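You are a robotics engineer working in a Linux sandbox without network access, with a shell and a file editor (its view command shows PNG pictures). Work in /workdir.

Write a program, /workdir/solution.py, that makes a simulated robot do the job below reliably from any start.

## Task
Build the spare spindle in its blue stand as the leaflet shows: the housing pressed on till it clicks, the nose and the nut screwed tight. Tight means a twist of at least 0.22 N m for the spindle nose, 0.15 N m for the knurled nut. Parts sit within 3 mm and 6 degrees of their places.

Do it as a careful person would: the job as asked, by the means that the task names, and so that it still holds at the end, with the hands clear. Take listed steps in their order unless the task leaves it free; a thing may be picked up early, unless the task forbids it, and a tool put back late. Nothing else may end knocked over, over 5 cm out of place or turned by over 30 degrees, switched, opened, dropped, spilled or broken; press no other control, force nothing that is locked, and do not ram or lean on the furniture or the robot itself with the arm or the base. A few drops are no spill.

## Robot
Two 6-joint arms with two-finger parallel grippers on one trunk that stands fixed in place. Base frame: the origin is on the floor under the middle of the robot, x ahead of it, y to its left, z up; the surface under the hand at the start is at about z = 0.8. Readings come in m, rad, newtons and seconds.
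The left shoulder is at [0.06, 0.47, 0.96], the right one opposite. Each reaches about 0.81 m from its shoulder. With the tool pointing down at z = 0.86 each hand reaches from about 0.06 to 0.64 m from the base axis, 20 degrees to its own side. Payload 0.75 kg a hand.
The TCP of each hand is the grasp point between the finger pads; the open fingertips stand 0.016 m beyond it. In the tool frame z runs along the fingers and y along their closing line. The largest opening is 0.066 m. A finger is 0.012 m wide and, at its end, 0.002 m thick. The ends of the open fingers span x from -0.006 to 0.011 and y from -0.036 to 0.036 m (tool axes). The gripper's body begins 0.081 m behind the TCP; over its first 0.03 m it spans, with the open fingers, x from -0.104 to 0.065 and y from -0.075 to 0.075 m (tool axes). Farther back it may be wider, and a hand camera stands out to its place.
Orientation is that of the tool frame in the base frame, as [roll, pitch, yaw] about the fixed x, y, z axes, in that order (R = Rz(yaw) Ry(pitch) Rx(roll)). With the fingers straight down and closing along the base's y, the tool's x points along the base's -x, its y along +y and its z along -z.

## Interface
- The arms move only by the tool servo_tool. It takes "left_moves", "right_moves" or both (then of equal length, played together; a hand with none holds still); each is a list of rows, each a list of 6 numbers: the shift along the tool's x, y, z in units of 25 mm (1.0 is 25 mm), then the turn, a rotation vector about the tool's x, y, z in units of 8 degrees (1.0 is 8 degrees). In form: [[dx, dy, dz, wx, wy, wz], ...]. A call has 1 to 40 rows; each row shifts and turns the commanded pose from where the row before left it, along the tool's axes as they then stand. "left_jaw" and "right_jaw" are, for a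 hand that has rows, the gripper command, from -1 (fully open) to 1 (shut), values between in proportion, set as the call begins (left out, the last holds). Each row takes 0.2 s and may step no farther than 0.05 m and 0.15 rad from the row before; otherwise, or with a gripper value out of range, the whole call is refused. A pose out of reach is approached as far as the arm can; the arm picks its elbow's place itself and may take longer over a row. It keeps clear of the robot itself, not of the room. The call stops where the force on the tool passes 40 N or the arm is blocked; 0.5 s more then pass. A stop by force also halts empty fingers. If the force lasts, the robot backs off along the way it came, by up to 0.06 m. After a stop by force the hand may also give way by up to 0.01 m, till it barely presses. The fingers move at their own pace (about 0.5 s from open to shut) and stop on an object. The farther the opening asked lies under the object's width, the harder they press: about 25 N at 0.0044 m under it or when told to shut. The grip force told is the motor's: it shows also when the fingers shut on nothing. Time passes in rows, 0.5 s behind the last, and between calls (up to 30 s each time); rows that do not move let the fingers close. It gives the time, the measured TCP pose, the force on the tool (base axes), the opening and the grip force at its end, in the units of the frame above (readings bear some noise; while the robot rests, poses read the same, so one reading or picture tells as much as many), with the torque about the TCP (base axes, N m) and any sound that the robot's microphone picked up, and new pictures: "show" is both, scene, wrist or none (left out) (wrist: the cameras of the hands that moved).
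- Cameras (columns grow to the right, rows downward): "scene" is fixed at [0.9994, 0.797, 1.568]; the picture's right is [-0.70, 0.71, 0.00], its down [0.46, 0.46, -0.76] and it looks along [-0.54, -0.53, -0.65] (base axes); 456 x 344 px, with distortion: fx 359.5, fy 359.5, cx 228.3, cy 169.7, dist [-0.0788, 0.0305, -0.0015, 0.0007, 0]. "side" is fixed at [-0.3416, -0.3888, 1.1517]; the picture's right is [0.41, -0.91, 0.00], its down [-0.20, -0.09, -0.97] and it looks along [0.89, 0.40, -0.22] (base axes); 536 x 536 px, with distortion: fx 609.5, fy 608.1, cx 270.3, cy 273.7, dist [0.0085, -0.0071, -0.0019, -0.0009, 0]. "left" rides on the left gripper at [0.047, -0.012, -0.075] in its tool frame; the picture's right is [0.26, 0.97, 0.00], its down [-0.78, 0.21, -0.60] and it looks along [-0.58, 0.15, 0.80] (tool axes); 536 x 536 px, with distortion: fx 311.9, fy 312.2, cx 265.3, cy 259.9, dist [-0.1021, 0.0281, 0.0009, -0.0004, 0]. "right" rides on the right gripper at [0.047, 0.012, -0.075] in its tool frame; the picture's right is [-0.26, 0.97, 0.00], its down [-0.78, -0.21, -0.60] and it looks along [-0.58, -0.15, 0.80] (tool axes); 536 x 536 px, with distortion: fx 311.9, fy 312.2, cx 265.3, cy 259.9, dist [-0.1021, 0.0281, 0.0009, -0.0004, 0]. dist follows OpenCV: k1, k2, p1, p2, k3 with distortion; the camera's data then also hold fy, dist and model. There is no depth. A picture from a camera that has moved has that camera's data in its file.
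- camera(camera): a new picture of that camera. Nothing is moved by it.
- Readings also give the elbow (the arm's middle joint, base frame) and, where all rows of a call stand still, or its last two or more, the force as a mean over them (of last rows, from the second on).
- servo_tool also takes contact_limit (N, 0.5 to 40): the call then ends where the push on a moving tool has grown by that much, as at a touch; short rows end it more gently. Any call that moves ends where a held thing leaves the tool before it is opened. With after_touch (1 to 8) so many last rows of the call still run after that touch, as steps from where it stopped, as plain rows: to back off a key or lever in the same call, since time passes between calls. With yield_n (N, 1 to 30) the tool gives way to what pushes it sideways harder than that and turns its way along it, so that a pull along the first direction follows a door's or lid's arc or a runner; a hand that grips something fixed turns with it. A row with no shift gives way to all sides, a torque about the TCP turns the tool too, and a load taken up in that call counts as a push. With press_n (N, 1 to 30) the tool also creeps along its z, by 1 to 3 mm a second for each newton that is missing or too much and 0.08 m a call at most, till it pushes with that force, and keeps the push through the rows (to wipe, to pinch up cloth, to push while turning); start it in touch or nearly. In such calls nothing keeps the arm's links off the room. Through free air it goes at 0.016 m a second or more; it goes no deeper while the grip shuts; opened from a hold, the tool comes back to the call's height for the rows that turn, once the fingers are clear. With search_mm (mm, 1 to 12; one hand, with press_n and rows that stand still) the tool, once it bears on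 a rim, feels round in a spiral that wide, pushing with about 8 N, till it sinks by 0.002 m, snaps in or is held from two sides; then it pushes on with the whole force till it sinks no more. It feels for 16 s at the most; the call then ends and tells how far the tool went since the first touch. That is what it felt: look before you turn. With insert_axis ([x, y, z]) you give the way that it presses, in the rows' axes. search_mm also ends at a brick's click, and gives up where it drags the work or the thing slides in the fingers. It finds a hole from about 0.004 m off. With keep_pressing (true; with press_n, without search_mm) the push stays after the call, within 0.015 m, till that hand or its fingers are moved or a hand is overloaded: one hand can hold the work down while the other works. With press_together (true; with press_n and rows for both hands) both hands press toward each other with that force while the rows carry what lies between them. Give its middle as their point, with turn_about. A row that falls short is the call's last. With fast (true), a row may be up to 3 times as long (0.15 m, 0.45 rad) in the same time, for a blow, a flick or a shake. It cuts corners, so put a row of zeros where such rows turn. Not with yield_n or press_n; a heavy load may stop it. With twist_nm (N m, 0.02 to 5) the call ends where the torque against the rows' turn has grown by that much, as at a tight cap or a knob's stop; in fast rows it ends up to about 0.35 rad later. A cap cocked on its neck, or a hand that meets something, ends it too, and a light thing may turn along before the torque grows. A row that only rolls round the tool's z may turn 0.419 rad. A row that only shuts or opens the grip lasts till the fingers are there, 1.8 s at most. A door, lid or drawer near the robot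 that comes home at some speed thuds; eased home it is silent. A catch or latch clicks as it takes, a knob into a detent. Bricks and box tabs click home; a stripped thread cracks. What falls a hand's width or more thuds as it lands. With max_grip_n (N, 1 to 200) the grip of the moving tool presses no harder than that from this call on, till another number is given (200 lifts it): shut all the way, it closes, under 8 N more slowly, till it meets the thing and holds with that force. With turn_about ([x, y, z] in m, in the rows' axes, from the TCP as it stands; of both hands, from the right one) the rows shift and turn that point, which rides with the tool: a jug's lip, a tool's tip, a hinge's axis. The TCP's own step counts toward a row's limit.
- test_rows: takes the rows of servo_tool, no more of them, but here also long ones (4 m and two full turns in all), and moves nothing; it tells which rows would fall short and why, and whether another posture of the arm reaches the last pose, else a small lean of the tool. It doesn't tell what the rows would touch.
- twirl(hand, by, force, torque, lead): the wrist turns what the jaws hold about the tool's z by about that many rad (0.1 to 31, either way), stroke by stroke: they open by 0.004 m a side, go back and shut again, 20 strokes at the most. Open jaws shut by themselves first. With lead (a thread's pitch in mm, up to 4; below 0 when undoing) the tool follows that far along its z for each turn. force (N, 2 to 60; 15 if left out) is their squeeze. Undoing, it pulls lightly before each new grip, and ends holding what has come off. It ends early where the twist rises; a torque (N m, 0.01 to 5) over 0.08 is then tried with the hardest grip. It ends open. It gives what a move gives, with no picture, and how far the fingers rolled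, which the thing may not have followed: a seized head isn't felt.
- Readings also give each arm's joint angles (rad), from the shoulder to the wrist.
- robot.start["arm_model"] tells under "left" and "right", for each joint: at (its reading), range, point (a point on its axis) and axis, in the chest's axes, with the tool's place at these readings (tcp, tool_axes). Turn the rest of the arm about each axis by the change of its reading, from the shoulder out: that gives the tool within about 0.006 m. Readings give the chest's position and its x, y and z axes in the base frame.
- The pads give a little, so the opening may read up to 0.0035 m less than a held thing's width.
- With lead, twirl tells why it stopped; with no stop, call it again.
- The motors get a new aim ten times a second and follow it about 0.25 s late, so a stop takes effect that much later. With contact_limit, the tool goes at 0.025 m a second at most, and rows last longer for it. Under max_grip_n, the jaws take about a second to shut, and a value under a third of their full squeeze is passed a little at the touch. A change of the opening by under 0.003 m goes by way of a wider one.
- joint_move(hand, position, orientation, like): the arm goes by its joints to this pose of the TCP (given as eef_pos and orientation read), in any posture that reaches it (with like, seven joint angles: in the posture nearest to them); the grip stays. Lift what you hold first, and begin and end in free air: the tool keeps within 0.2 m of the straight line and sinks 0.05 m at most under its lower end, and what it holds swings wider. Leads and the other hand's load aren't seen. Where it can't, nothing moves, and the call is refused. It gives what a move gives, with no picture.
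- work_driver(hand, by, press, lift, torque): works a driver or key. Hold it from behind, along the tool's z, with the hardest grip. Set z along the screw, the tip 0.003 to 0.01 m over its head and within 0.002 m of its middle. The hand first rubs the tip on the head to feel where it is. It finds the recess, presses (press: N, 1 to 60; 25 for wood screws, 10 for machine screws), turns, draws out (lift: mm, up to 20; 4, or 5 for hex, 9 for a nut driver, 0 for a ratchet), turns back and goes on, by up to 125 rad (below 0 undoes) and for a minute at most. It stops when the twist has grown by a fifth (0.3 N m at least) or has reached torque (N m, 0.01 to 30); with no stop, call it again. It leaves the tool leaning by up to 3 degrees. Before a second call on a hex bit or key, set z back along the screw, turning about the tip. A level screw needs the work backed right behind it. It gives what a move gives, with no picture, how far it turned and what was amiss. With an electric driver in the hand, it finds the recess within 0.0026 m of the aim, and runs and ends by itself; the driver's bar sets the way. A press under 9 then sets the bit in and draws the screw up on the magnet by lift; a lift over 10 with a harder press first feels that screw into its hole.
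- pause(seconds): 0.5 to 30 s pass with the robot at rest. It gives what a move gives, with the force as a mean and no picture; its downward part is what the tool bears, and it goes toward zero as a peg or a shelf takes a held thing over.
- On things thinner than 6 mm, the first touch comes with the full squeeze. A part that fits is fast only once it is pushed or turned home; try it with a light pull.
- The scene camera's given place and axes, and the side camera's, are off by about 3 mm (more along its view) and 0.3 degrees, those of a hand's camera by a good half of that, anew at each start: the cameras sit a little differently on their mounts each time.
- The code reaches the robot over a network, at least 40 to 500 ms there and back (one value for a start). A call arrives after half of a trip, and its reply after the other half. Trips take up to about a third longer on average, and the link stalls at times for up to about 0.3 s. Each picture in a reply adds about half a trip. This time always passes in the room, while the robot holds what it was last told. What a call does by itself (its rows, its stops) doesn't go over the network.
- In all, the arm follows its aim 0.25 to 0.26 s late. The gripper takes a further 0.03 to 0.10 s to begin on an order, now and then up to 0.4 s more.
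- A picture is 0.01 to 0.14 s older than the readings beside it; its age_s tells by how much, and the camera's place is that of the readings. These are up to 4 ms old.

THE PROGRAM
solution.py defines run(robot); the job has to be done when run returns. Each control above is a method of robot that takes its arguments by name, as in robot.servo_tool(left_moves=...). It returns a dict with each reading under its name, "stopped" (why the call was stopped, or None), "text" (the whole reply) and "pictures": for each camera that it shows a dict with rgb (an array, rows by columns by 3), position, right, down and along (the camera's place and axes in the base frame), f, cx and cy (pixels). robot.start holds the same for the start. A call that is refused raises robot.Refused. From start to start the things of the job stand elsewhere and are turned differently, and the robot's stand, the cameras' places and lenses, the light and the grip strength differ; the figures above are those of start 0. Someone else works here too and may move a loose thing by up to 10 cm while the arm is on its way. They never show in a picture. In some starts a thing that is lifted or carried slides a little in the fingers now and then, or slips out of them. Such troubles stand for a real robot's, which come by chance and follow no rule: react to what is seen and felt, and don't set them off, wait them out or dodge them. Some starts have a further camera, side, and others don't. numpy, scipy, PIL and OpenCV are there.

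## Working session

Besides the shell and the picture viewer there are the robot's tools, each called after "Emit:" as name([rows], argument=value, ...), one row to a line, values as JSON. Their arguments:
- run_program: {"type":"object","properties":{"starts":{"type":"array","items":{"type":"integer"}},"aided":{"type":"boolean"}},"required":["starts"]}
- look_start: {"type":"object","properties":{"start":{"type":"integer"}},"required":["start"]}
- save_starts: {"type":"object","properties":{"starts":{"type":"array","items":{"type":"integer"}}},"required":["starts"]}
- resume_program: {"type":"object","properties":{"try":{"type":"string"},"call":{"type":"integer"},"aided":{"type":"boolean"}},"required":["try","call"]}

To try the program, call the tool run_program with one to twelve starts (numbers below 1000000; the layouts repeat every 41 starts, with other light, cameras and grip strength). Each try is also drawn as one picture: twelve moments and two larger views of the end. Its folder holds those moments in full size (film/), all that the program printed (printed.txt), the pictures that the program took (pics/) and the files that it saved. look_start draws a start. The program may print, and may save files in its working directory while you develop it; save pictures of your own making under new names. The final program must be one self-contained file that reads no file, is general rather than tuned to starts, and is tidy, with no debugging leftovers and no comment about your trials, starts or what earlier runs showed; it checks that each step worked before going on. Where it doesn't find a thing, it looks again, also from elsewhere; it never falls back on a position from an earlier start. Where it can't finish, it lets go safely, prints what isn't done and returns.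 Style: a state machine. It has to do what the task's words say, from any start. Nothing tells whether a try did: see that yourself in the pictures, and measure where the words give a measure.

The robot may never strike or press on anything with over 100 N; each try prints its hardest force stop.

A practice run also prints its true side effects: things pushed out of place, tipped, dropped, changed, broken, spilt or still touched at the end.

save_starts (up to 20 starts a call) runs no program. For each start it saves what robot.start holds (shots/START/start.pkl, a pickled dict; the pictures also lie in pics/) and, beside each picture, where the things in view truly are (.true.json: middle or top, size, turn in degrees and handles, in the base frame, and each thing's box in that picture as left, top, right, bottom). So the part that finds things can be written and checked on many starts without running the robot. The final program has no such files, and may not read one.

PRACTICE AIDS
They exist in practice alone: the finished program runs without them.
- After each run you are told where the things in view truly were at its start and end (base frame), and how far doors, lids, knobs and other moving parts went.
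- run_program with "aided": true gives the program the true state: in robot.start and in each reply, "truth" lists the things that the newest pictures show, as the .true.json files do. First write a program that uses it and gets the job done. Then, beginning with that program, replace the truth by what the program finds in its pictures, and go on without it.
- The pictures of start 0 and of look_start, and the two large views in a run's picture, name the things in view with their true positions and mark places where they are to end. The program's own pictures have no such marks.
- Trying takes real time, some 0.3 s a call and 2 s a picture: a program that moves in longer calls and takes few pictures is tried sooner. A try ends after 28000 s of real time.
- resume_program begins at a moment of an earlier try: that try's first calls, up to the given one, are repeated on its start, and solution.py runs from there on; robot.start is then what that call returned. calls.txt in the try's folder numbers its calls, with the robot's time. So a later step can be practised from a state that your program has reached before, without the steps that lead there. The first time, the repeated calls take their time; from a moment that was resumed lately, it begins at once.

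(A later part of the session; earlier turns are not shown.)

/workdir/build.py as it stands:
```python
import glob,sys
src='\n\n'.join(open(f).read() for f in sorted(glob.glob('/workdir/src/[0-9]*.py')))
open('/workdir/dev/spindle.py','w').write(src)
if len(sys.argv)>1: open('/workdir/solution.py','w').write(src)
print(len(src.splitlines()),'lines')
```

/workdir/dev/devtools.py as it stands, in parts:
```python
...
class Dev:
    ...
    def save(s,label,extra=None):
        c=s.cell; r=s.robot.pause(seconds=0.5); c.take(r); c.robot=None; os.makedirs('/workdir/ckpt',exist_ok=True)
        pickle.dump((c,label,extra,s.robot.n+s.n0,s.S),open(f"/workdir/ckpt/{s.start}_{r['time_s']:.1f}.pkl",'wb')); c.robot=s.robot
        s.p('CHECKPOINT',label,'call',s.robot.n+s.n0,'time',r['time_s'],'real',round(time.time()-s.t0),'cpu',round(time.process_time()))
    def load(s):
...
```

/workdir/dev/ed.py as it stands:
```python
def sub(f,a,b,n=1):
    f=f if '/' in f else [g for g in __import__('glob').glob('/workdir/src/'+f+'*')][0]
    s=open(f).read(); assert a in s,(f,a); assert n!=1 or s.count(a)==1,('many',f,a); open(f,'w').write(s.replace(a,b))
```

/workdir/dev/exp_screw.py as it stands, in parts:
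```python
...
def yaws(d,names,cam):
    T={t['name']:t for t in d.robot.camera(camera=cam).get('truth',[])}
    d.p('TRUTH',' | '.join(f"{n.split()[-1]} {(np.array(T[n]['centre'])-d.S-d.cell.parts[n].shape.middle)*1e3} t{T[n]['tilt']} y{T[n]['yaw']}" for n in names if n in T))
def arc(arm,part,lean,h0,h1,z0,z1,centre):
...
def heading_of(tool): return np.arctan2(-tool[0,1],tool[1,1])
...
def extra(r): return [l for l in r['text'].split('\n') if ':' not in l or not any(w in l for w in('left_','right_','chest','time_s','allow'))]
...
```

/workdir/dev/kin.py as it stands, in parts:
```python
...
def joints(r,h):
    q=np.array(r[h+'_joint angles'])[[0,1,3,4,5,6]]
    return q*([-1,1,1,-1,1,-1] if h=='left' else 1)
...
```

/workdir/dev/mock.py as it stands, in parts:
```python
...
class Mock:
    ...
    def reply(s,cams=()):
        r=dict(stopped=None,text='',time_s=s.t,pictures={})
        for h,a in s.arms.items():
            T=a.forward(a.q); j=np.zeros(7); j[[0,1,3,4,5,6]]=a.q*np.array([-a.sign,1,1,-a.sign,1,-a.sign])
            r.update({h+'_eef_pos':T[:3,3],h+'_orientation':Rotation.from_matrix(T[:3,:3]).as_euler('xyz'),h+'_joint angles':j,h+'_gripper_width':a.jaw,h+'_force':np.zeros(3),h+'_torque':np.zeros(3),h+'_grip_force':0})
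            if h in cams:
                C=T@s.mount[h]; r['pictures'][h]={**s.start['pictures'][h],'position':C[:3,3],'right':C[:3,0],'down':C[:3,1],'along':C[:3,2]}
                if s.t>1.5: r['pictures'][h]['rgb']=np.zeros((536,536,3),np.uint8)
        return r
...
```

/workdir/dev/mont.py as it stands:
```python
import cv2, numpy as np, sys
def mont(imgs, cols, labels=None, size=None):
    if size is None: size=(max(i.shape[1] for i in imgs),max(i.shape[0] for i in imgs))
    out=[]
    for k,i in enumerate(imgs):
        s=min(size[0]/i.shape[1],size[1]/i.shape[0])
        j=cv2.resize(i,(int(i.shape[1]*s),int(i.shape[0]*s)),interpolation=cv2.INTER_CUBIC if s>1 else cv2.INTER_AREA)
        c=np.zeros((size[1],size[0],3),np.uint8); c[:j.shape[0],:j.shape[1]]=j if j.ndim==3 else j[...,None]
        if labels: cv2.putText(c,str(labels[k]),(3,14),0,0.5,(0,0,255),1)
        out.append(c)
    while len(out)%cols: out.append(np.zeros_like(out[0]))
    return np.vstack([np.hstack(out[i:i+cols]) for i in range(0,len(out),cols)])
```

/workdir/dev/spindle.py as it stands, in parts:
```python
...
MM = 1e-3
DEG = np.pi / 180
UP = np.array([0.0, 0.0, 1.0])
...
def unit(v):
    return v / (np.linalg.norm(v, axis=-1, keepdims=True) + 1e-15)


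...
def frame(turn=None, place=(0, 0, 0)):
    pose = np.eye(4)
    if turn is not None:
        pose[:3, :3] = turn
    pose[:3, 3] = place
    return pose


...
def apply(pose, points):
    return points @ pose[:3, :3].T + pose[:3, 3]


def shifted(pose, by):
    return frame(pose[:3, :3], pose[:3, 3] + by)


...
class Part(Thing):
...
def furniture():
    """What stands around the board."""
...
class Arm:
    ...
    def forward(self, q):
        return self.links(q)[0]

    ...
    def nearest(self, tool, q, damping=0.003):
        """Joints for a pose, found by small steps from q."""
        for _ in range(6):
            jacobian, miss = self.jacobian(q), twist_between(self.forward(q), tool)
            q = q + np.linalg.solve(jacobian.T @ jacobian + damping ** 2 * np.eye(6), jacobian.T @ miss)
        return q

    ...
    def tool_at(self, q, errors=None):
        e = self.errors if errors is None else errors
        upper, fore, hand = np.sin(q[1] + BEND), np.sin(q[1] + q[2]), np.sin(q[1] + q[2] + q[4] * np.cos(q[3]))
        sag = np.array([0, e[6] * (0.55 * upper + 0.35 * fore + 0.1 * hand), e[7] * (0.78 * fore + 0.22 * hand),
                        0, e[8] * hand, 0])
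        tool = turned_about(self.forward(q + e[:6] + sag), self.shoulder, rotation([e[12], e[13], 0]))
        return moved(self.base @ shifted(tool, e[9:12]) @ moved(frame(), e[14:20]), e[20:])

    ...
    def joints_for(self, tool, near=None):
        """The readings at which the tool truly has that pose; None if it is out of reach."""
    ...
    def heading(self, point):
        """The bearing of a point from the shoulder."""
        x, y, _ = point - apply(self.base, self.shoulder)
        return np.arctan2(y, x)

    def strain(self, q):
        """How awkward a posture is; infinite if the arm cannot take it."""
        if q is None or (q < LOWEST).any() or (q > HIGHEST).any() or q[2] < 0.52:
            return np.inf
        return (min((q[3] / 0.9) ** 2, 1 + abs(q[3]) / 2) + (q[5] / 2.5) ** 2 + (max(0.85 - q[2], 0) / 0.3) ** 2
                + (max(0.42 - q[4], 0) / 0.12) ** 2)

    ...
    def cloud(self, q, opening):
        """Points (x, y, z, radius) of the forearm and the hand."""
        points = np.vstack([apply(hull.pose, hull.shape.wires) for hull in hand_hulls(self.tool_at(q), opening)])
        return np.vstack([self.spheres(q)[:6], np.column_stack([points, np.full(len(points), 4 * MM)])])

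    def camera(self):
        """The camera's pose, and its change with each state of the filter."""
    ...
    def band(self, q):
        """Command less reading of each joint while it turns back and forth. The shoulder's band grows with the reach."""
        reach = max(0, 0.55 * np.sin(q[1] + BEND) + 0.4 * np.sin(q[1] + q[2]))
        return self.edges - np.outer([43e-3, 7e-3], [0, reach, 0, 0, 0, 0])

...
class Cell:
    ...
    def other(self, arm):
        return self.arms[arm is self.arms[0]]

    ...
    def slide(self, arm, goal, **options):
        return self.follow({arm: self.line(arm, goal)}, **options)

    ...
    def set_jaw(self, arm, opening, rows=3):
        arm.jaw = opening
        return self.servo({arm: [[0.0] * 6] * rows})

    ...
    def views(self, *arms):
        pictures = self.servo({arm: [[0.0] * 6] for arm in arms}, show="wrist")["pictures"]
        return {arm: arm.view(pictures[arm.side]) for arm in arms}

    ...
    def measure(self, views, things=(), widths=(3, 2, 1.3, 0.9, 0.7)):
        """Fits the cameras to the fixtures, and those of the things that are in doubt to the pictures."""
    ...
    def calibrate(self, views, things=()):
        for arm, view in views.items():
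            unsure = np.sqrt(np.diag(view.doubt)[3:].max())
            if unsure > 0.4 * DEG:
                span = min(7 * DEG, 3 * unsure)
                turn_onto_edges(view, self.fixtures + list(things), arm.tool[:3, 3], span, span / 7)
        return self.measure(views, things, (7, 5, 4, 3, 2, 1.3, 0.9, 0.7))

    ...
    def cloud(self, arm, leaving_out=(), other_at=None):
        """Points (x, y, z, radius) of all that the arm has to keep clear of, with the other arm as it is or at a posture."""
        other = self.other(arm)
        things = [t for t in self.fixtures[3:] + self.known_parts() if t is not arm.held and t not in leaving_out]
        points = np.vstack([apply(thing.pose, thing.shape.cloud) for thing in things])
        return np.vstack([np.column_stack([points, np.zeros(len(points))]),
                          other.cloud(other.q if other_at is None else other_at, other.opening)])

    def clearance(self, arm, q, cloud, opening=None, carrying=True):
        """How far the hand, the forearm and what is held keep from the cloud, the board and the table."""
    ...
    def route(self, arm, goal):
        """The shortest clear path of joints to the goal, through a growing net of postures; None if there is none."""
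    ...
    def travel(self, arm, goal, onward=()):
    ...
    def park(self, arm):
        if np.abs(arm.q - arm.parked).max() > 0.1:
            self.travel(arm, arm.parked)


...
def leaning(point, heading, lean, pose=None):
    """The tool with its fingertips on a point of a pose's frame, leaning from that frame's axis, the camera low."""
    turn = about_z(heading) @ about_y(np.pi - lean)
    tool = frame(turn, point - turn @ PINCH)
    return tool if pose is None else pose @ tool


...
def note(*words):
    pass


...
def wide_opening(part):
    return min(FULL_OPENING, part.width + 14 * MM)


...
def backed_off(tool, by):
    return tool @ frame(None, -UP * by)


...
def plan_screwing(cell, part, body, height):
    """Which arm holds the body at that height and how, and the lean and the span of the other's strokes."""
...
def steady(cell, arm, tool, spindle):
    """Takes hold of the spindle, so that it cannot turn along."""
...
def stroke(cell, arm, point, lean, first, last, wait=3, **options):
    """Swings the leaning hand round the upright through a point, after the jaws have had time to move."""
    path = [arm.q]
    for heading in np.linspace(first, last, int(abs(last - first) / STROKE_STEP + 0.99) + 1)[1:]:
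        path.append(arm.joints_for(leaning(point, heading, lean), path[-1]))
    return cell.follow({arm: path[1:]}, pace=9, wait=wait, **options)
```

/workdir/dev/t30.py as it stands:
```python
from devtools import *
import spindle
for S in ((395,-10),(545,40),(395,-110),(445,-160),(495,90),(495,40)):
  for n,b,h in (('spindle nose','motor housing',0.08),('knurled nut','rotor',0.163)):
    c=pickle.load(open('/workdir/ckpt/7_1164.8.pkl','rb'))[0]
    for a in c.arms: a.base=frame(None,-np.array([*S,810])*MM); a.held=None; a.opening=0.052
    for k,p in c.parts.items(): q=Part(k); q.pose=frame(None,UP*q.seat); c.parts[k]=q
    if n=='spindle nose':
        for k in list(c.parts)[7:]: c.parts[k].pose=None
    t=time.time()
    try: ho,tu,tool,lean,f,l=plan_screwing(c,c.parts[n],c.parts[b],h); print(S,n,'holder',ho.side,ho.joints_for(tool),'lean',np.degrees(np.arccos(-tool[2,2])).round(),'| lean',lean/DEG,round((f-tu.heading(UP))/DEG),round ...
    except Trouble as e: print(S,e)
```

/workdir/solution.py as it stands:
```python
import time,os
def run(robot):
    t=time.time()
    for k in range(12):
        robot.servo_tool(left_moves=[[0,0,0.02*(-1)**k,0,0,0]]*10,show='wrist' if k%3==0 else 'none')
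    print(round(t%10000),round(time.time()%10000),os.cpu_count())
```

Emit:
run_program(starts=[0,1,2,3,4,5])

```text
start 0: the program ran to its end; ended at 32 s after 12 calls; force stops 0; side effects: none; picture: runs/032_start0/film.png
truly, at the start (base frame, m): rear cover middle [0.349, 0.209, 0.823], turned -38.0 degrees; small bearing middle [0.26, -0.135, 0.811], turned -45.0 degrees; rotor middle [0.475, 0.215, 0.89], turned -90.0 degrees; cooling fan middle [0.248, 0.063, 0.805], turned 162.0 degrees; large bearing middle [0.347, -0.319, 0.806], turned 153.0 degrees; dust ring middle [0.425, -0.192, 0.814], turned 3.0 degrees; brass collet middle [0.311, -0.212, 0.819], turned 135.0 degrees; long trimming burr middle [0.485, -0.23, 0.835], turned -90.0 degrees; motor housing middle [0.355, 0.106, 0.847], turned 146.0 degrees; spindle nose middle [0.46, -0.135, 0.828], turned -90.0 degrees; knurled nut middle [0.371, -0.15, 0.821], turned -117.0 degrees; spindle build stand middle [0.395, -0.01, 0.826], turned -90.0 degrees; spindle kit board middle [0.4, -0.01, 0.82], turned -90.0 degrees; toggle clamp lever middle [0.629, -0.097, 0.917], turned to -0.0 degrees (shut 0.0, open 62.0)
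truly, at the end (base frame, m): rear cover middle [0.349, 0.209, 0.823], turned -38.0 degrees; small bearing middle [0.26, -0.135, 0.811], turned -45.0 degrees; rotor middle [0.475, 0.215, 0.89], turned -90.0 degrees; cooling fan middle [0.248, 0.063, 0.805], turned 162.0 degrees; large bearing middle [0.347, -0.319, 0.806], turned 153.0 degrees; dust ring middle [0.425, -0.192, 0.814], turned 3.0 degrees; brass collet middle [0.311, -0.212, 0.819], turned 135.0 degrees; long trimming burr middle [0.485, -0.23, 0.835], turned -90.0 degrees; motor housing middle [0.355, 0.106, 0.847], turned 146.0 degrees; spindle nose middle [0.46, -0.135, 0.828], turned -90.0 degrees; knurled nut middle [0.371, -0.15, 0.821], turned -117.0 degrees; spindle build stand middle [0.395, -0.01, 0.826], turned -90.0 degrees; spindle kit board middle [0.4, -0.01, 0.82], turned -90.0 degrees; toggle clamp lever middle [0.629, -0.097, 0.917], turned to -0.0 degrees (shut 0.0, open 62.0)
truly, parts that move: toggle clamp lever turns from 0 (shut) to 62 (open) degrees: -0 at the start, -0 to -0 on the way, -0 at the end
6779 6804 2

start 1: the program ran to its end; ended at 32 s after 12 calls; force stops 0; side effects: none; picture: runs/032_start1/film.png
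truly, at the start (base frame, m): rear cover middle [0.294, -0.126, 0.823], turned 50.0 degrees; small bearing middle [0.42, 0.235, 0.816], turned 82.0 degrees; rotor middle [0.475, 0.215, 0.89], turned -90.0 degrees; cooling fan middle [0.31, 0.171, 0.815], turned 92.0 degrees; large bearing middle [0.282, 0.015, 0.816], turned 177.0 degrees; dust ring middle [0.285, -0.266, 0.814], turned -29.0 degrees; brass collet middle [0.357, -0.306, 0.806], turned -49.0 degrees; long trimming burr middle [0.485, -0.23, 0.835], turned -90.0 degrees; motor housing middle [0.425, 0.156, 0.847], turned 11.0 degrees; spindle nose middle [0.397, -0.149, 0.828], turned -118.0 degrees; knurled nut middle [0.392, 0.077, 0.821], turned 30.0 degrees; spindle build stand middle [0.395, -0.01, 0.826], turned -90.0 degrees; spindle kit board middle [0.4, -0.01, 0.82], turned -90.0 degrees; spindle leaflet middle [0.4, 0.532, 0.933], turned -90.0 degrees; toggle clamp lever middle [0.629, -0.097, 0.917], turned to -0.0 degrees (shut 0.0, open 62.0); black router burr middle [0.69, 0.181, 0.85], turned 0.0 degrees
truly, at the end (base frame, m): rear cover middle [0.294, -0.126, 0.823], turned 50.0 degrees; small bearing middle [0.42, 0.235, 0.816], turned 82.0 degrees; rotor middle [0.475, 0.215, 0.89], turned -90.0 degrees; cooling fan middle [0.31, 0.171, 0.815], turned 92.0 degrees; large bearing middle [0.282, 0.015, 0.816], turned 177.0 degrees; dust ring middle [0.285, -0.266, 0.814], turned -29.0 degrees; brass collet middle [0.357, -0.306, 0.806], turned -49.0 degrees; long trimming burr middle [0.485, -0.23, 0.835], turned -90.0 degrees; motor housing middle [0.425, 0.156, 0.847], turned 11.0 degrees; spindle nose middle [0.397, -0.149, 0.828], turned -118.0 degrees; knurled nut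 middle [0.392, 0.077, 0.821], turned 30.0 degrees; spindle build stand middle [0.395, -0.01, 0.826], turned -90.0 degrees; spindle kit board middle [0.4, -0.01, 0.82], turned -90.0 degrees; spindle leaflet middle [0.4, 0.532, 0.933], turned -90.0 degrees; toggle clamp lever middle [0.629, -0.097, 0.917], turned to -0.0 degrees (shut 0.0, open 62.0); black router burr middle [0.69, 0.181, 0.85], turned 0.0 degrees
truly, parts that move: toggle clamp lever turns from 0 (shut) to 62 (open) degrees: -0 at the start, -0 to -0 on the way, -0 at the end
6817 6839 2

start 2: the program ran to its end; ended at 34 s after 12 calls; force stops 0; side effects: none; picture: runs/032_start2/film.png
truly, at the start (base frame, m): rear cover middle [0.471, 0.099, 0.823], turned -173.0 degrees; small bearing middle [0.365, -0.114, 0.816], turned -143.0 degrees; rotor middle [0.475, 0.215, 0.89], turned -90.0 degrees; cooling fan middle [0.255, 0.163, 0.811], turned -43.0 degrees; large bearing middle [0.361, -0.18, 0.816], turned 0.0 degrees; dust ring middle [0.278, 0.006, 0.814], turned -143.0 degrees; brass collet middle [0.421, -0.272, 0.819], turned -170.0 degrees; long trimming burr middle [0.485, -0.23, 0.835], turned -90.0 degrees; motor housing middle [0.399, 0.155, 0.847], turned 86.0 degrees; spindle nose middle [0.316, -0.258, 0.828], turned -116.0 degrees; knurled nut middle [0.248, -0.092, 0.812], turned 92.0 degrees; spindle build stand middle [0.395, -0.01, 0.826], turned -90.0 degrees; spindle kit board middle [0.4, -0.01, 0.82], turned -90.0 degrees; toggle clamp lever middle [0.629, -0.097, 0.917], turned to -0.0 degrees (shut 0.0, open 62.0); black router burr middle [0.69, 0.181, 0.85], turned 0.0 degrees; collet nut middle [0.69, 0.208, 0.85], turned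 0.0 degrees
truly, at the end (base frame, m): rear cover middle [0.471, 0.099, 0.823], turned -173.0 degrees; small bearing middle [0.365, -0.114, 0.816], turned -143.0 degrees; rotor middle [0.475, 0.215, 0.89], turned -90.0 degrees; cooling fan middle [0.255, 0.163, 0.811], turned -43.0 degrees; large bearing middle [0.361, -0.18, 0.816], turned 0.0 degrees; dust ring middle [0.278, 0.006, 0.814], turned -143.0 degrees; brass collet middle [0.421, -0.272, 0.819], turned -170.0 degrees; long trimming burr middle [0.485, -0.23, 0.835], turned -90.0 degrees; motor housing middle [0.399, 0.155, 0.847], turned 86.0 degrees; spindle nose middle [0.316, -0.258, 0.828], turned -116.0 degrees; knurled nut middle [0.248, -0.092, 0.812], turned 92.0 degrees; spindle build stand middle [0.395, -0.01, 0.826], turned -90.0 degrees; spindle kit board middle [0.4, -0.01, 0.82], turned -90.0 degrees; toggle clamp lever middle [0.629, -0.097, 0.917], turned to -0.0 degrees (shut 0.0, open 62.0); black router burr middle [0.69, 0.181, 0.85], turned 0.0 degrees; collet nut middle [0.69, 0.208, 0.85], turned 0.0 degrees
truly, parts that move: toggle clamp lever turns from 0 (shut) to 62 (open) degrees: -0 at the start, -0 to -0 on the way, -0 at the end
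6820 6843 2

start 3: the program ran to its end; ended at 31 s after 12 calls; force stops 0; side effects: none; picture: runs/032_start3/film.png
truly, at the start (base frame, m): rear cover middle [0.431, 0.057, 0.823], turned 17.0 degrees; small bearing middle [0.396, -0.098, 0.806], turned -24.0 degrees; rotor middle [0.625, 0.265, 0.89], turned -90.0 degrees; cooling fan middle [0.463, 0.189, 0.815], turned -93.0 degrees; large bearing middle [0.398, 0.128, 0.806], turned 169.0 degrees; dust ring middle [0.476, -0.187, 0.814], turned 135.0 degrees; brass collet middle [0.45, -0.084, 0.819], turned -160.0 degrees; long trimming burr middle [0.635, -0.18, 0.835], turned -90.0 degrees; motor housing middle [0.43, 0.296, 0.847], turned -85.0 degrees; spindle nose middle [0.564, -0.085, 0.828], turned -70.0 degrees; knurled nut middle [0.524, -0.267, 0.811], turned 142.0 degrees; spindle build stand middle [0.545, 0.04, 0.826], turned -90.0 degrees; spindle kit board middle [0.55, 0.04, 0.82], turned -90.0 degrees
truly, at the end (base frame, m): rear cover middle [0.431, 0.057, 0.823], turned 17.0 degrees; small bearing middle [0.396, -0.098, 0.806], turned -24.0 degrees; rotor middle [0.625, 0.265, 0.89], turned -90.0 degrees; cooling fan middle [0.463, 0.189, 0.815], turned -93.0 degrees; large bearing middle [0.398, 0.128, 0.806], turned 169.0 degrees; dust ring middle [0.476, -0.187, 0.814], turned 135.0 degrees; brass collet middle [0.45, -0.084, 0.819], turned -160.0 degrees; long trimming burr middle [0.635, -0.18, 0.835], turned -90.0 degrees; motor housing middle [0.43, 0.296, 0.847], turned -85.0 degrees; spindle nose middle [0.564, -0.085, 0.828], turned -70.0 degrees; knurled nut middle [0.524, -0.267, 0.811], turned 142.0 degrees; spindle build stand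 middle [0.545, 0.04, 0.826], turned -90.0 degrees; spindle kit board middle [0.55, 0.04, 0.82], turned -90.0 degrees
6784 6808 2

start 4: the program ran to its end; ended at 37 s after 12 calls; force stops 0; side effects: none; picture: runs/032_start4/film.png
truly, at the start (base frame, m): rear cover middle [0.277, 0.139, 0.823], turned -131.0 degrees; small bearing middle [0.257, -0.118, 0.813], turned -89.0 degrees; rotor middle [0.475, 0.115, 0.89], turned -90.0 degrees; cooling fan middle [0.323, 0.027, 0.815], turned -81.0 degrees; large bearing middle [0.386, -0.42, 0.806], turned -132.0 degrees; dust ring middle [0.357, -0.193, 0.814], turned 98.0 degrees; brass collet middle [0.452, -0.397, 0.809], turned 12.0 degrees; long trimming burr middle [0.485, -0.33, 0.835], turned -90.0 degrees; motor housing middle [0.411, 0.009, 0.847], turned -26.0 degrees; spindle nose middle [0.26, -0.379, 0.824], turned -151.0 degrees; knurled nut middle [0.244, -0.311, 0.811], turned 18.0 degrees; spindle build stand middle [0.395, -0.11, 0.826], turned -90.0 degrees; spindle kit board middle [0.4, -0.11, 0.82], turned -90.0 degrees; toggle clamp lever middle [0.629, -0.197, 0.917], turned to -0.0 degrees (shut 0.0, open 62.0); black router burr middle [0.69, 0.081, 0.85], turned 0.0 degrees; carbon offcut middle [0.715, -0.379, 0.911], turned -90.0 degrees
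truly, at the end (base frame, m): rear cover middle [0.277, 0.139, 0.823], turned -131.0 degrees; small bearing middle [0.257, -0.118, 0.813], turned -89.0 degrees; rotor middle [0.475, 0.115, 0.89], turned -90.0 degrees; cooling fan middle [0.323, 0.027, 0.815], turned -81.0 degrees; large bearing middle [0.386, -0.42, 0.806], turned -132.0 degrees; dust ring middle [0.357, -0.193, 0.814], turned 98.0 degrees; brass collet middle [0.452, -0.397, 0.809], turned 12.0 degrees; long trimming burr middle [0.485, -0.33, 0.835], turned -90.0 degrees; motor housing middle [0.411, 0.009, 0.847], turned -26.0 degrees; spindle nose middle [0.26, -0.379, 0.824], turned -151.0 degrees; knurled nut middle [0.244, -0.311, 0.811], turned 18.0 degrees; spindle build stand middle [0.395, -0.11, 0.826], turned -90.0 degrees; spindle kit board middle [0.4, -0.11, 0.82], turned -90.0 degrees; toggle clamp lever middle [0.629, -0.197, 0.917], turned to -0.0 degrees (shut 0.0, open 62.0); black router burr middle [0.69, 0.081, 0.85], turned 0.0 degrees; carbon offcut middle [0.715, -0.379, 0.911], turned -90.0 degrees
truly, parts that move: toggle clamp lever turns from 0 (shut) to 62 (open) degrees: -0 at the start, -0 to -0 on the way, -0 at the end
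6792 6817 2

start 5: the program ran to its end; ended at 36 s after 12 calls; force stops 0; side effects: none; picture: runs/032_start5/film.png
truly, at the start (base frame, m): rear cover middle [0.272, -0.024, 0.823], turned 151.0 degrees; small bearing middle [0.458, 0.117, 0.816], turned 73.0 degrees; rotor middle [0.475, 0.215, 0.89], turned -90.0 degrees; cooling fan middle [0.331, 0.257, 0.815], turned -95.0 degrees; large bearing middle [0.252, -0.198, 0.806], turned -150.0 degrees; dust ring middle [0.314, 0.084, 0.814], turned -45.0 degrees; brass collet middle [0.376, -0.123, 0.819], turned -20.0 degrees; long trimming burr middle [0.485, -0.23, 0.835], turned -90.0 degrees; motor housing middle [0.387, 0.126, 0.847], turned 40.0 degrees; spindle nose middle [0.283, -0.315, 0.823], turned 178.0 degrees; knurled nut middle [0.302, -0.118, 0.821], turned 162.0 degrees; spindle build stand middle [0.395, -0.01, 0.826], turned -90.0 degrees; spindle kit board middle [0.4, -0.01, 0.82], turned -90.0 degrees; toggle clamp lever middle [0.629, -0.097, 0.917], turned to -0.0 degrees (shut 0.0, open 62.0); carbon offcut middle [0.715, -0.279, 0.911], turned -90.0 degrees
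truly, at the end (base frame, m): rear cover middle [0.272, -0.024, 0.823], turned 151.0 degrees; small bearing middle [0.458, 0.117, 0.816], turned 73.0 degrees; rotor middle [0.475, 0.215, 0.89], turned -90.0 degrees; cooling fan middle [0.331, 0.257, 0.815], turned -95.0 degrees; large bearing middle [0.252, -0.198, 0.806], turned -150.0 degrees; dust ring middle [0.314, 0.084, 0.814], turned -45.0 degrees; brass collet middle [0.376, -0.123, 0.819], turned -20.0 degrees; long trimming burr middle [0.485, -0.23, 0.835], turned -90.0 degrees; motor housing middle [0.387, 0.126, 0.847], turned 40.0 degrees; spindle nose middle [0.283, -0.315, 0.823], turned 178.0 degrees; knurled nut middle [0.302, -0.118, 0.821], turned 162.0 degrees; spindle build stand middle [0.395, -0.01, 0.826], turned -90.0 degrees; spindle kit board middle [0.4, -0.01, 0.82], turned -90.0 degrees; toggle clamp lever middle [0.629, -0.097, 0.917], turned to -0.0 degrees (shut 0.0, open 62.0); carbon offcut middle [0.715, -0.279, 0.911], turned -90.0 degrees
truly, parts that move: toggle clamp lever turns from 0 (shut) to 62 (open) degrees: -0 at the start, -0 to -0 on the way, -0 at the end
6792 6815 2
```

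```bash
cd /workdir/dev; cat > t32.py <<'E'
from devtools import *
c=pickle.load(open('/workdir/ckpt/7_1164.8.pkl','rb'))[0]; c.furniture=furniture()
for a in c.arms: a.held=None; a.opening=0.052
for k,p in c.parts.items(): q=Part(k); q.pose=frame(None,UP*q.seat); c.parts[k]=q
h,t=c.arms; point=UP*0.163; cloud=c.cloud(h,[c.parts['rotor']],t.parked); part=c.parts['knurled nut']
for away in (15,30,45):
  for lean in (80,90,100,110):
    tool=leaning(point,h.heading(point)-away*DEG,lean*DEG)
    out=[]
    for b in (0,0.03,0.06):
        q=h.joints_for(backed_off(tool,b)); out+=[q,round(h.strain(q),1),round(c.clearance(h,q,cloud,0.066)*1e3)]
    print(away,lean,*out)
E
python t32.py
```

```text
15 80 [-0.82  0.4   1.9  -2.4   0.7   2.71] 3.4 13 [-0.78  0.32  2.01 -2.38  0.74  2.71] 3.4 27 [-0.75  0.25  2.11 -2.35  0.78  2.71] 3.3 26
15 90 [-0.81  0.48  1.93 -2.56  0.95  2.87] 3.6 13 [-0.78  0.42  2.05 -2.54  1.01  2.88] 3.6 24 [-0.74  0.36  2.16 -2.52  1.06  2.89] 3.6 9
15 100 [-0.81  0.58  1.92 -2.65  1.19  2.95] inf 13 [-0.78  0.54  2.04 -2.63  1.27  2.97] inf 22 [-0.74  0.51  2.14 -2.6   1.34  2.99] inf 3
15 110 [-0.82  0.69  1.87 -2.71  1.42  3.  ] inf 12 [-0.79  0.68  1.98 -2.69  1.51  3.02] inf 18 [-0.76  0.67  2.07 -2.66  1.59  3.05] inf 4
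30 80 [-0.71  0.48  1.76 -1.92  0.9   2.39] 2.9 13 [-0.65  0.42  1.85 -1.9   0.94  2.4 ] 2.9 8 [-0.6   0.36  1.93 -1.87  0.99  2.41] 2.9 -9
30 90 [-0.7   0.55  1.79 -2.13  1.08  2.58] 3.1 13 [-0.65  0.5   1.88 -2.1   1.14  2.6 ] 3.1 -9 [-0.59  0.46  1.97 -2.06  1.19  2.62] 3.1 -14
30 100 [-0.7   0.64  1.78 -2.27  1.28  2.7 ] 3.3 13 [-0.65  0.61  1.87 -2.23  1.34  2.73] 3.3 -4 [-0.59  0.59  1.95 -2.19  1.4   2.75] 3.3 -29
30 110 [-0.72  0.75  1.74 -2.37  1.47  2.77] 3.4 8 [-0.67  0.74  1.82 -2.34  1.54  2.8 ] 3.4 -4 [-0.61  0.73  1.9  -2.29  1.61  2.83] 3.4 -18
45 80 [-0.64  0.6   1.54 -1.62  1.14  2.2 ] 2.6 9 [-0.58  0.55  1.6  -1.6   1.19  2.21] 2.6 -3 [-0.52  0.52  1.65 -1.57  1.24  2.22] 2.6 -30
45 90 [-0.63  0.66  1.57 -1.81  1.26  2.36] 2.8 -7 [-0.57  0.63  1.63 -1.78  1.32  2.37] 2.8 -13 [-0.51  0.61  1.68 -1.74  1.37  2.39] 2.8 -32
45 100 [-0.63  0.75  1.56 -1.96  1.41  2.47] 3.0 -2 [-0.57  0.73  1.62 -1.93  1.46  2.49] 3.0 -25 [-0.51  0.72  1.67 -1.89  1.52  2.51] 3.0 -38
45 110 [-0.65  0.84  1.53 -2.1   1.56  2.54] 3.1 5 [-0.59  0.84  1.58 -2.06  1.62  2.57] 3.1 -13 [-0.54  0.84  1.63 -2.02  1.67  2.59] 3.1 -35
```

```bash
cd /workdir/dev; python - <<'E'
from ed import sub
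sub('80',"backed_off(tool, 60 * MM))]\n        cost","backed_off(tool, 25 * MM))]\n        cost")
sub('80',"np.arange(50, 101, 10) * DEG","np.arange(70, 101, 10) * DEG")
sub('80',"holds.append((cost - 2 * away - 4 * lean, tool, joints[0]))","holds.append((0.5 * cost - 2 * away - 6 * lean, tool, joints[0]))")
sub('80',"cell.travel(arm, arm.joints_for(backed_off(tool, 60 * MM)))","cell.travel(arm, arm.joints_for(backed_off(tool, 25 * MM)))")
E
cd ..; python build.py; cd dev; python t30.py; tail -12 ../runs/031_start7/notes.txt | cut -c1-300
```

```text
1221 lines
(395, -10) spindle nose holder left [-1.09  0.7   1.92  2.74  1.13 -2.84] lean 90.0 | lean 10.0 68 -75 7.3
(395, -10) knurled nut holder left [-0.71  0.48  1.76 -1.92  0.9   2.39] lean 80.0 | lean 47.5 75 -52 6.0
(545, 40) spindle nose holder right [ 0.55  1.15  0.75  1.52  1.06 -1.88] lean 80.0 | lean 47.5 52 -52 4.6
(545, 40) knurled nut holder right [ 0.55  1.13  0.77  1.89  1.18 -2.05] lean 100.0 | lean 55.0 52 -52 2.8
(395, -110) spindle nose holder left [-1.16  0.86  1.53  2.7   0.91 -2.73] lean 90.0 | lean 10.0 120 -120 6.7
(395, -110) knurled nut holder left [-0.92  0.76  1.53 -2.62  1.    2.86] lean 100.0 | lean 10.0 120 -120 8.2
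(445, -160) spindle nose holder left [-1.12  1.05  1.11  2.6   0.71 -2.58] lean 90.0 | lean 10.0 120 -120 6.3
(445, -160) knurled nut holder left [-0.92  0.97  1.1  -2.55  0.8   2.73] lean 100.0 | lean 10.0 120 -120 8.8
(495, 90) spindle nose holder right [ 0.71  1.04  1.11  2.07  0.93 -2.37] lean 90.0 | lean 25.0 75 -75 9.1
(495, 90) knurled nut holder right [ 0.65  1.16  0.7   1.87  1.17 -2.01] lean 100.0 | lean 47.5 75 -75 7.1
(495, 40) spindle nose holder right [ 0.59  1.07  1.05  1.81  1.19 -2.21] lean 90.0 | lean 47.5 68 -68 6.7
(495, 40) knurled nut holder right [ 0.59  0.98  1.07  1.93  1.26 -2.2 ] lean 100.0 | lean 55.0 68 -60 4.5
[562] eased [ -3.18  -0.15 208.63] [0.23 0.04] F [-4.2 -5.8 -3.2] T [ 0.08 -0.04  0.03] lag [ -1.21   1.89  13.28  18.91 -21.54   0.5 ] [] 1136.6
[563] search [  1.86   2.34 187.59] [-0.15 -0.54] F [-0.4  1.3  2. ] T [-0.04  0.01  0.01] lag [ -1.55   1.01  23.27  34.17 -30.72   2.4 ] ['the right tool went since the first touch: [0.003, -0.0005, -0.0192]', 'stopped in row 3 (right hand): it sank and bears again, or is held from two sides; the 
[564] rest [  1.86   2.24 187.59] [-0.16 -0.54] F [-1.2 -0.1  0.5] T [-0.03 -0.02 -0.02] lag [ -1.55   1.11  23.27  34.17 -30.72   2.4 ] [] 1150.6
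[565] #1 on knurled nut [  2.63   2.68 187.76] tilt [ 0. -0.] stand:35/0.66 nut:123/0.73 nut:70/0.75
[566] TRUTH knurled nut [  3.   2. 187.] tilt 1 yaw -110.0 [187. 209.]
[566] TRUTH long trimming burr [  2.   2. 175.] tilt 4 yaw -31.0 [175. 225.]
[567] search [  0.49   1.48 179.09] [-0.85 -0.93] F [-1.5 -0.5  0.1] T [-0.04 -0.06  0.01] lag [ -1.28   1.42  23.07  34.04 -30.39   2.74] ['the right tool went since the first touch: [-0.0031, -0.0026, -0.009]', 'stopped in row 3 (right hand): it sank and bears again, or is held from two sides; the
[568] rest [  0.49   1.58 179.09] [-0.85 -0.93] F [-1.5 -1.4 -1. ] T [-0.02 -0.05 -0.03] lag [ -1.28   1.32  23.07  34.04 -30.39   2.74] [] 1161.9
[569] #2 on knurled nut [  0.25   0.9  179.21] tilt [-0.1  0.3] stand:41/0.66 nut:128/0.72 nut:69/0.72
[570] TRUTH knurled nut [  1.   1. 178.] tilt 1 yaw -111.0 [178. 201.]
[570] TRUTH long trimming burr [  1.   1. 175.] tilt 1 yaw -32.0 [175. 225.]
[571] CHECKPOINT nut on thread call 571 time 1164.8 real 94 cpu 3
```

```bash
cd /workdir/dev; cat >> exp_screw.py <<'E'
def spin_truth(d,names,cam):
    T={t['name']:t for t in d.robot.camera(camera=cam).get('truth',[])}
    return ' | '.join(f"{n.split()[-1]} {(np.array(T[n]['centre'])-d.S-d.cell.parts[n].shape.middle)*1e3} t{T[n]['tilt']} y{T[n]['yaw']}" for n in names if n in T)
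def test6(robot):
    d=Dev(robot); st=d.load(); c=d.cell; arm=c.arms[1]; part=arm.held; o=c.other(arm)
    names=['knurled nut','rotor','long trimming burr','motor housing']
    def rep(w,a=arm): d.p(w,round(heading_of(a.tool)/DEG,1),'pinch',apply(a.tool,PINCH)*1e3,'F',a.force,'T',a.torque,'open',round(a.opening*1e3,1),'grip',d.robot.last[a.side+'_grip_force'],extra(d.robot.last),d.robot.last['time_s'])
    d.p('lag',arm.lag()*1e3,arm.band(arm.q)*1e3)
    arm.held=None; c.set_jaw(arm,wide_opening(part)); rep('open')
    t=arm.tool; back=-unit(t[:3,2]*(1,1,0)); c.slide(arm,shifted(t,back*50*MM+UP*45*MM),pace=0.4); d.p('lag',arm.lag()*1e3,arm.band(arm.q)*1e3)
    part.pose=frame(None,UP*part.seat)
    holder,turner,tool,lean,first,last=plan_screwing(c,part,c.parts['rotor'],0.163); d.p(holder.side,lean/DEG,first/DEG,last/DEG)
    c.park(turner)
    spindle=[c.parts[n] for n in ('motor housing','spindle nose','dust ring','knurled nut')]
    steady(c,holder,tool,spindle); rep('held',holder); d.p(spin_truth(d,names,holder.side))
    point=UP*(part.seat+part.grip); turner.jaw=part.width+12*MM
    mid=(first+last)/2
    c.travel(turner,turner.joints_for(shifted(backed_off(leaning(point,mid,lean),30*MM),UP*0.01)))
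    v=c.views(turner); d.note('turner',v,part,c.calibrate(v,spindle))
    c.slide(turner,leaning(point,mid,lean),pace=0.3); rep('there')
    v=c.views(turner); d.note('turner',v,part,c.measure(v,spindle))
    d.save('ready',(tool,lean,first,last))
    stroke(c,turner,point,lean,mid,first,0); rep('back')
    for k in range(12):
        turner.jaw=0; stroke(c,turner,point,lean,first,last,6,free=False,max_grip_n=8); rep('turn'); rep('   holder',holder)
        d.p(spin_truth(d,names,turner.side))
        turner.jaw=part.width+12*MM; stroke(c,turner,point,lean,last,first,2); rep('back')
        if k in(5,8,11): d.save('ready',(tool,lean,first,last))
E
cd ..; cat > solution.py <<'E'
import sys; sys.path.insert(0,'/workdir/dev')
from exp_screw import *
def run(robot): test6(robot)
E
```

```text
(no output)
```

Emit:
resume_program(try="031_start7", call=571, aided=true)

```text
start 7: the program crashed; ended at 1184 s after 3 calls; force stops 0; side effects: none; picture: runs/033_start7/film.png
truly, at the start (base frame, m): rear cover middle [0.283, 0.266, 0.823], turned 98.0 degrees; small bearing middle [0.376, 0.225, 0.816], turned -14.0 degrees; rotor middle [0.475, 0.215, 0.89], turned -90.0 degrees; cooling fan middle [0.273, 0.09, 0.815], turned -75.0 degrees; large bearing middle [0.393, -0.133, 0.816], turned -151.0 degrees; dust ring middle [0.314, -0.127, 0.814], turned -127.0 degrees; brass collet middle [0.412, -0.181, 0.819], turned 104.0 degrees; long trimming burr middle [0.485, -0.23, 0.835], turned -90.0 degrees; motor housing middle [0.448, 0.094, 0.847], turned 39.0 degrees; spindle nose middle [0.46, -0.135, 0.828], turned -90.0 degrees; knurled nut middle [0.448, -0.282, 0.821], turned 179.0 degrees; spindle build stand middle [0.395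, -0.01, 0.826], turned -90.0 degrees; spindle kit board middle [0.4, -0.01, 0.82], turned -90.0 degrees; toggle clamp lever middle [0.629, -0.097, 0.917], turned to -0.0 degrees (shut 0.0, open 62.0); carbon offcut middle [0.715, -0.279, 0.911], turned -90.0 degrees; toggle clamp arm middle [0.768, -0.097, 0.916], turned to 0.0 degrees (shut -1.0, open 100.0)
truly, at the end (base frame, m): rear cover middle [0.395, -0.01, 0.848], turned -51.0 degrees; rotor middle [0.394, -0.01, 0.917], turned 169.0 degrees; dust ring middle [0.395, -0.01, 0.961], turned -114.0 degrees; brass collet middle [0.394, -0.01, 0.994], turned 150.0 degrees; long trimming burr middle [0.394, -0.01, 1.01], turned -32.0 degrees; motor housing middle [0.395, -0.01, 0.893], turned -148.0 degrees; spindle nose middle [0.395, -0.01, 0.938], turned 132.0 degrees; knurled nut middle [0.394, -0.01, 0.999], turned -111.0 degrees; spindle build stand middle [0.395, -0.011, 0.826], turned -90.0 degrees; spindle kit board middle [0.4, -0.01, 0.82], turned -90.0 degrees; toggle clamp lever middle [0.629, -0.097, 0.917], turned to -0.0 degrees (shut 0.0, open 62.0); black router burr middle [0.69, 0.181, 0.85], turned 0.0 degrees; collet nut middle [0.69, 0.208, 0.85], turned 0.0 degrees
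truly, parts that move: toggle clamp lever turns from 0 (shut) to 62 (open) degrees: -0 at the start, -0 to -0 on the way, -0 at the end; toggle clamp arm turns from -1 (shut) to 100 (open) degrees: 0 at the start, 0 to 0 on the way, 0 at the end
resuming /workdir/ckpt/7_1164.8.pkl 1164.8 nut on thread
Traceback (most recent call last):
  File "solution.py", line 3, in run
    def run(robot): test6(robot)
                    ~~~~~^^^^^^^
  File "/workdir/dev/exp_screw.py", line 100, in test6
    steady(c,holder,tool,spindle); rep('held',holder); d.p(spin_truth(d,names,holder.side))
    ~~~~~~^^^^^^^^^^^^^^^^^^^^^^^
  File "/workdir/dev/spindle.py", line 1203, in steady
    cell.travel(arm, arm.joints_for(backed_off(tool, 25 * MM)))
    ~~~~~~~~~~~^^^^^^^^^^^^^^^^^^^^^^^^^^^^^^^^^^^^^^^^^^^^^^^^
  File "/workdir/dev/spindle.py", line 1020, in travel
    raise Trouble(f"the {arm.side} arm has no clear way")
spindle.Trouble: the left arm has no clear way
```

```bash
cd /workdir; ls runs | tail -1; cat runs/033_start7/notes.txt | sed 's/  */ /g' | cut -c1-230
```

```text
033_start7
[571] lag [ 5.29 -32.25 -12.37 -6.24 -0.71 1.18] [[ 2.27 -55.17 -22.14 -9.49 -4.87 0.22]
 [ 8.16 -9.25 -2.77 -2.49 3.65 5.43]]
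[572] open 50.0 pinch [ 0.11 -0.18 189.26] F [-1. -1.4 -0.8] T [0.05 0.02 0.02] open 39.0 grip 0.1 [] 1166.3
[573] lag [ 8.82 -47.74 -17.67 -9.06 10.15 8.67] [[ 2.59 -48.09 -31.53 -10.93 -1.39 2.45]
 [ 8.62 -6.4 -16.18 -4.55 8.61 7.7 ]]
[573] left 47.5 128.93561384258174 -13.56438615741825
```

```bash
cd /workdir/dev; cat > t33.py <<'E'
from devtools import *
c=pickle.load(open('/workdir/ckpt/7_1164.8.pkl','rb'))[0]; c.furniture=furniture()
for a in c.arms: a.held=None; a.opening=0.052
for k,p in c.parts.items(): q=Part(k); q.pose=frame(None,UP*q.seat); c.parts[k]=q
h,t=c.arms; t.q=t.parked; print(h.q,h.opening); point=UP*0.163; cloud=c.cloud(h)
tool=leaning(point,h.heading(point)-30*DEG,80*DEG); q=h.joints_for(backed_off(tool,0.025)); print(q,c.clearance(h,q,cloud),c.clearance(h,h.q,cloud))
for by in (0,0.12,0.3,0.6):
    qq=q+by*np.array([0,-1,.15,0,.85,0]); print(by,qq,h.tool_at(qq)[:3,3],c.clearance(h,qq,cloud))
print(c.route(h,q))
E
python t33.py
```

```text
[-0.98  0.07  1.6   0.06  0.73  0.06] 0.052
[-0.66  0.43  1.84 -1.91  0.94  2.4 ] 0.007126052222289556 0.05
0 [-0.66  0.43  1.84 -1.91  0.94  2.4 ] [-0.    0.04  0.17] 0.007126052222289556
0.12 [-0.66  0.31  1.86 -1.91  1.04  2.4 ] [-0.03  0.04  0.24] 0.017472871504021145
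0.3 [-0.66  0.13  1.88 -1.91  1.19  2.4 ] [-0.07  0.06  0.34] 0.04363645561092909
0.6 [-0.66 -0.17  1.93 -1.91  1.45  2.4 ] [-0.18  0.13  0.47] 0.05
None
```

```bash
cd /workdir/dev; python - <<'E'
from ed import sub
sub('60','def route(self, arm, goal):','def route(self, arm, goal, margin):')
sub('60','allowed = [gap - MM + 0.2 * np.linalg.norm((q - end) * lengths) for gap, end in zip(gaps, ends)]\n            return self.clearance(arm, q, cloud) > min(18 * MM, *allowed)',
 'allowed = [gap - MM + margin * np.linalg.norm((q - end) * lengths) / 0.1 for gap, end in zip(gaps, ends)]\n            return self.clearance(arm, q, cloud) > min(margin, *allowed)')
sub('60','''        fresh += [arm.nearest(arm.forward(end) @ frame(None, -UP * by), end, 0.05) for end in ends for by in (0.04, 0.1)]
        for _ in range(5):''','''        fresh += [arm.nearest(pose, end, 0.05) for end in ends for by in (0.04, 0.1)
                  for pose in (backed_off(arm.forward(end), by), shifted(arm.forward(end), UP * by))]
        for _ in range(3):''')
sub('60','''        path = self.route(arm, goal)
''','''        path = self.route(arm, goal, 18 * MM) or self.route(arm, goal, 11 * MM) or self.route(arm, goal, 6 * MM)
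''')
sub('80','''def backed_off(tool, by):
    return tool @ frame(None, -UP * by)


''','')
sub('10','''def moved(pose, twist):''','''def backed_off(pose, by):
    return pose @ frame(None, -UP * by)


def moved(pose, twist):''')
E
cd ..; python build.py; cd dev; sed -i 's/print(c.route(h,q))/for m in (0.018,0.011): t0=time.time(); print(c.route(h,q,m),time.time()-t0)/' t33.py; python t33.py | tail -2
```

```text
1222 lines
[array([-0.66,  0.26,  1.72, -1.68,  0.87,  2.05]), array([-0.66,  0.43,  1.84, -1.91,  0.94,  2.4 ])] 0.5011310577392578
[array([-0.66,  0.26,  1.72, -1.68,  0.87,  2.05]), array([-0.66,  0.43,  1.84, -1.91,  0.94,  2.4 ])] 0.6360805034637451
```

Emit:
resume_program(try="031_start7", call=571, aided=true)

```text
start 7: the program ran to its end; ended at 1385 s after 57 calls; force stops 0; side effects: sp rotor is still touched; sp nut is still touched; picture: runs/034_start7/film.png
truly, at the start (base frame, m): rear cover middle [0.283, 0.266, 0.823], turned 98.0 degrees; small bearing middle [0.376, 0.225, 0.816], turned -14.0 degrees; rotor middle [0.475, 0.215, 0.89], turned -90.0 degrees; cooling fan middle [0.273, 0.09, 0.815], turned -75.0 degrees; large bearing middle [0.393, -0.133, 0.816], turned -151.0 degrees; dust ring middle [0.314, -0.127, 0.814], turned -127.0 degrees; brass collet middle [0.412, -0.181, 0.819], turned 104.0 degrees; long trimming burr middle [0.485, -0.23, 0.835], turned -90.0 degrees; motor housing middle [0.448, 0.094, 0.847], turned 39.0 degrees; spindle nose middle [0.46, -0.135, 0.828], turned -90.0 degrees; knurled nut middle [0.448, -0.282, 0.821], turned 179.0 degrees; spindle build stand middle [0.395, -0.01, 0.826], turned -90.0 degrees; spindle kit board middle [0.4, -0.01, 0.82], turned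 -90.0 degrees; toggle clamp lever middle [0.629, -0.097, 0.917], turned to -0.0 degrees (shut 0.0, open 62.0); carbon offcut middle [0.715, -0.279, 0.911], turned -90.0 degrees; toggle clamp arm middle [0.768, -0.097, 0.916], turned to 0.0 degrees (shut -1.0, open 100.0)
truly, at the end (base frame, m): rear cover middle [0.395, -0.011, 0.848], turned -51.0 degrees; rotor middle [0.395, -0.011, 0.917], turned 158.0 degrees; dust ring middle [0.395, -0.011, 0.961], turned -115.0 degrees; long trimming burr middle [0.395, -0.011, 1.01], turned -42.0 degrees; motor housing middle [0.395, -0.011, 0.893], turned -146.0 degrees; spindle nose middle [0.395, -0.011, 0.938], turned 133.0 degrees; knurled nut middle [0.395, -0.011, 0.997], turned -39.0 degrees; spindle build stand middle [0.395, -0.011, 0.826], turned -90.0 degrees; spindle kit board middle [0.4, -0.01, 0.82], turned -90.0 degrees; toggle clamp lever middle [0.629, -0.097, 0.917], turned to -0.0 degrees (shut 0.0, open 62.0); black router burr middle [0.69, 0.181, 0.85], turned 0.0 degrees; collet nut middle [0.69, 0.208, 0.85], turned 0.0 degrees; toggle clamp arm middle [0.768, -0.097, 0.916], turned to 0.0 degrees (shut -1.0, open 100.0); carbon offcut middle [0.715, -0.279, 0.911], turned -90.0 degrees; carbon helmet shell middle [0.827, -0.088, 0.981], turned -90.0 degrees
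truly, parts that move: toggle clamp lever turns from 0 (shut) to 62 (open) degrees: -0 at the start, -0 to -0 on the way, -0 at the end; toggle clamp arm turns from -1 (shut) to 100 (open) degrees: 0 at the start, 0 to 0 on the way, 0 at the end
resuming /workdir/ckpt/7_1164.8.pkl 1164.8 nut on thread
```

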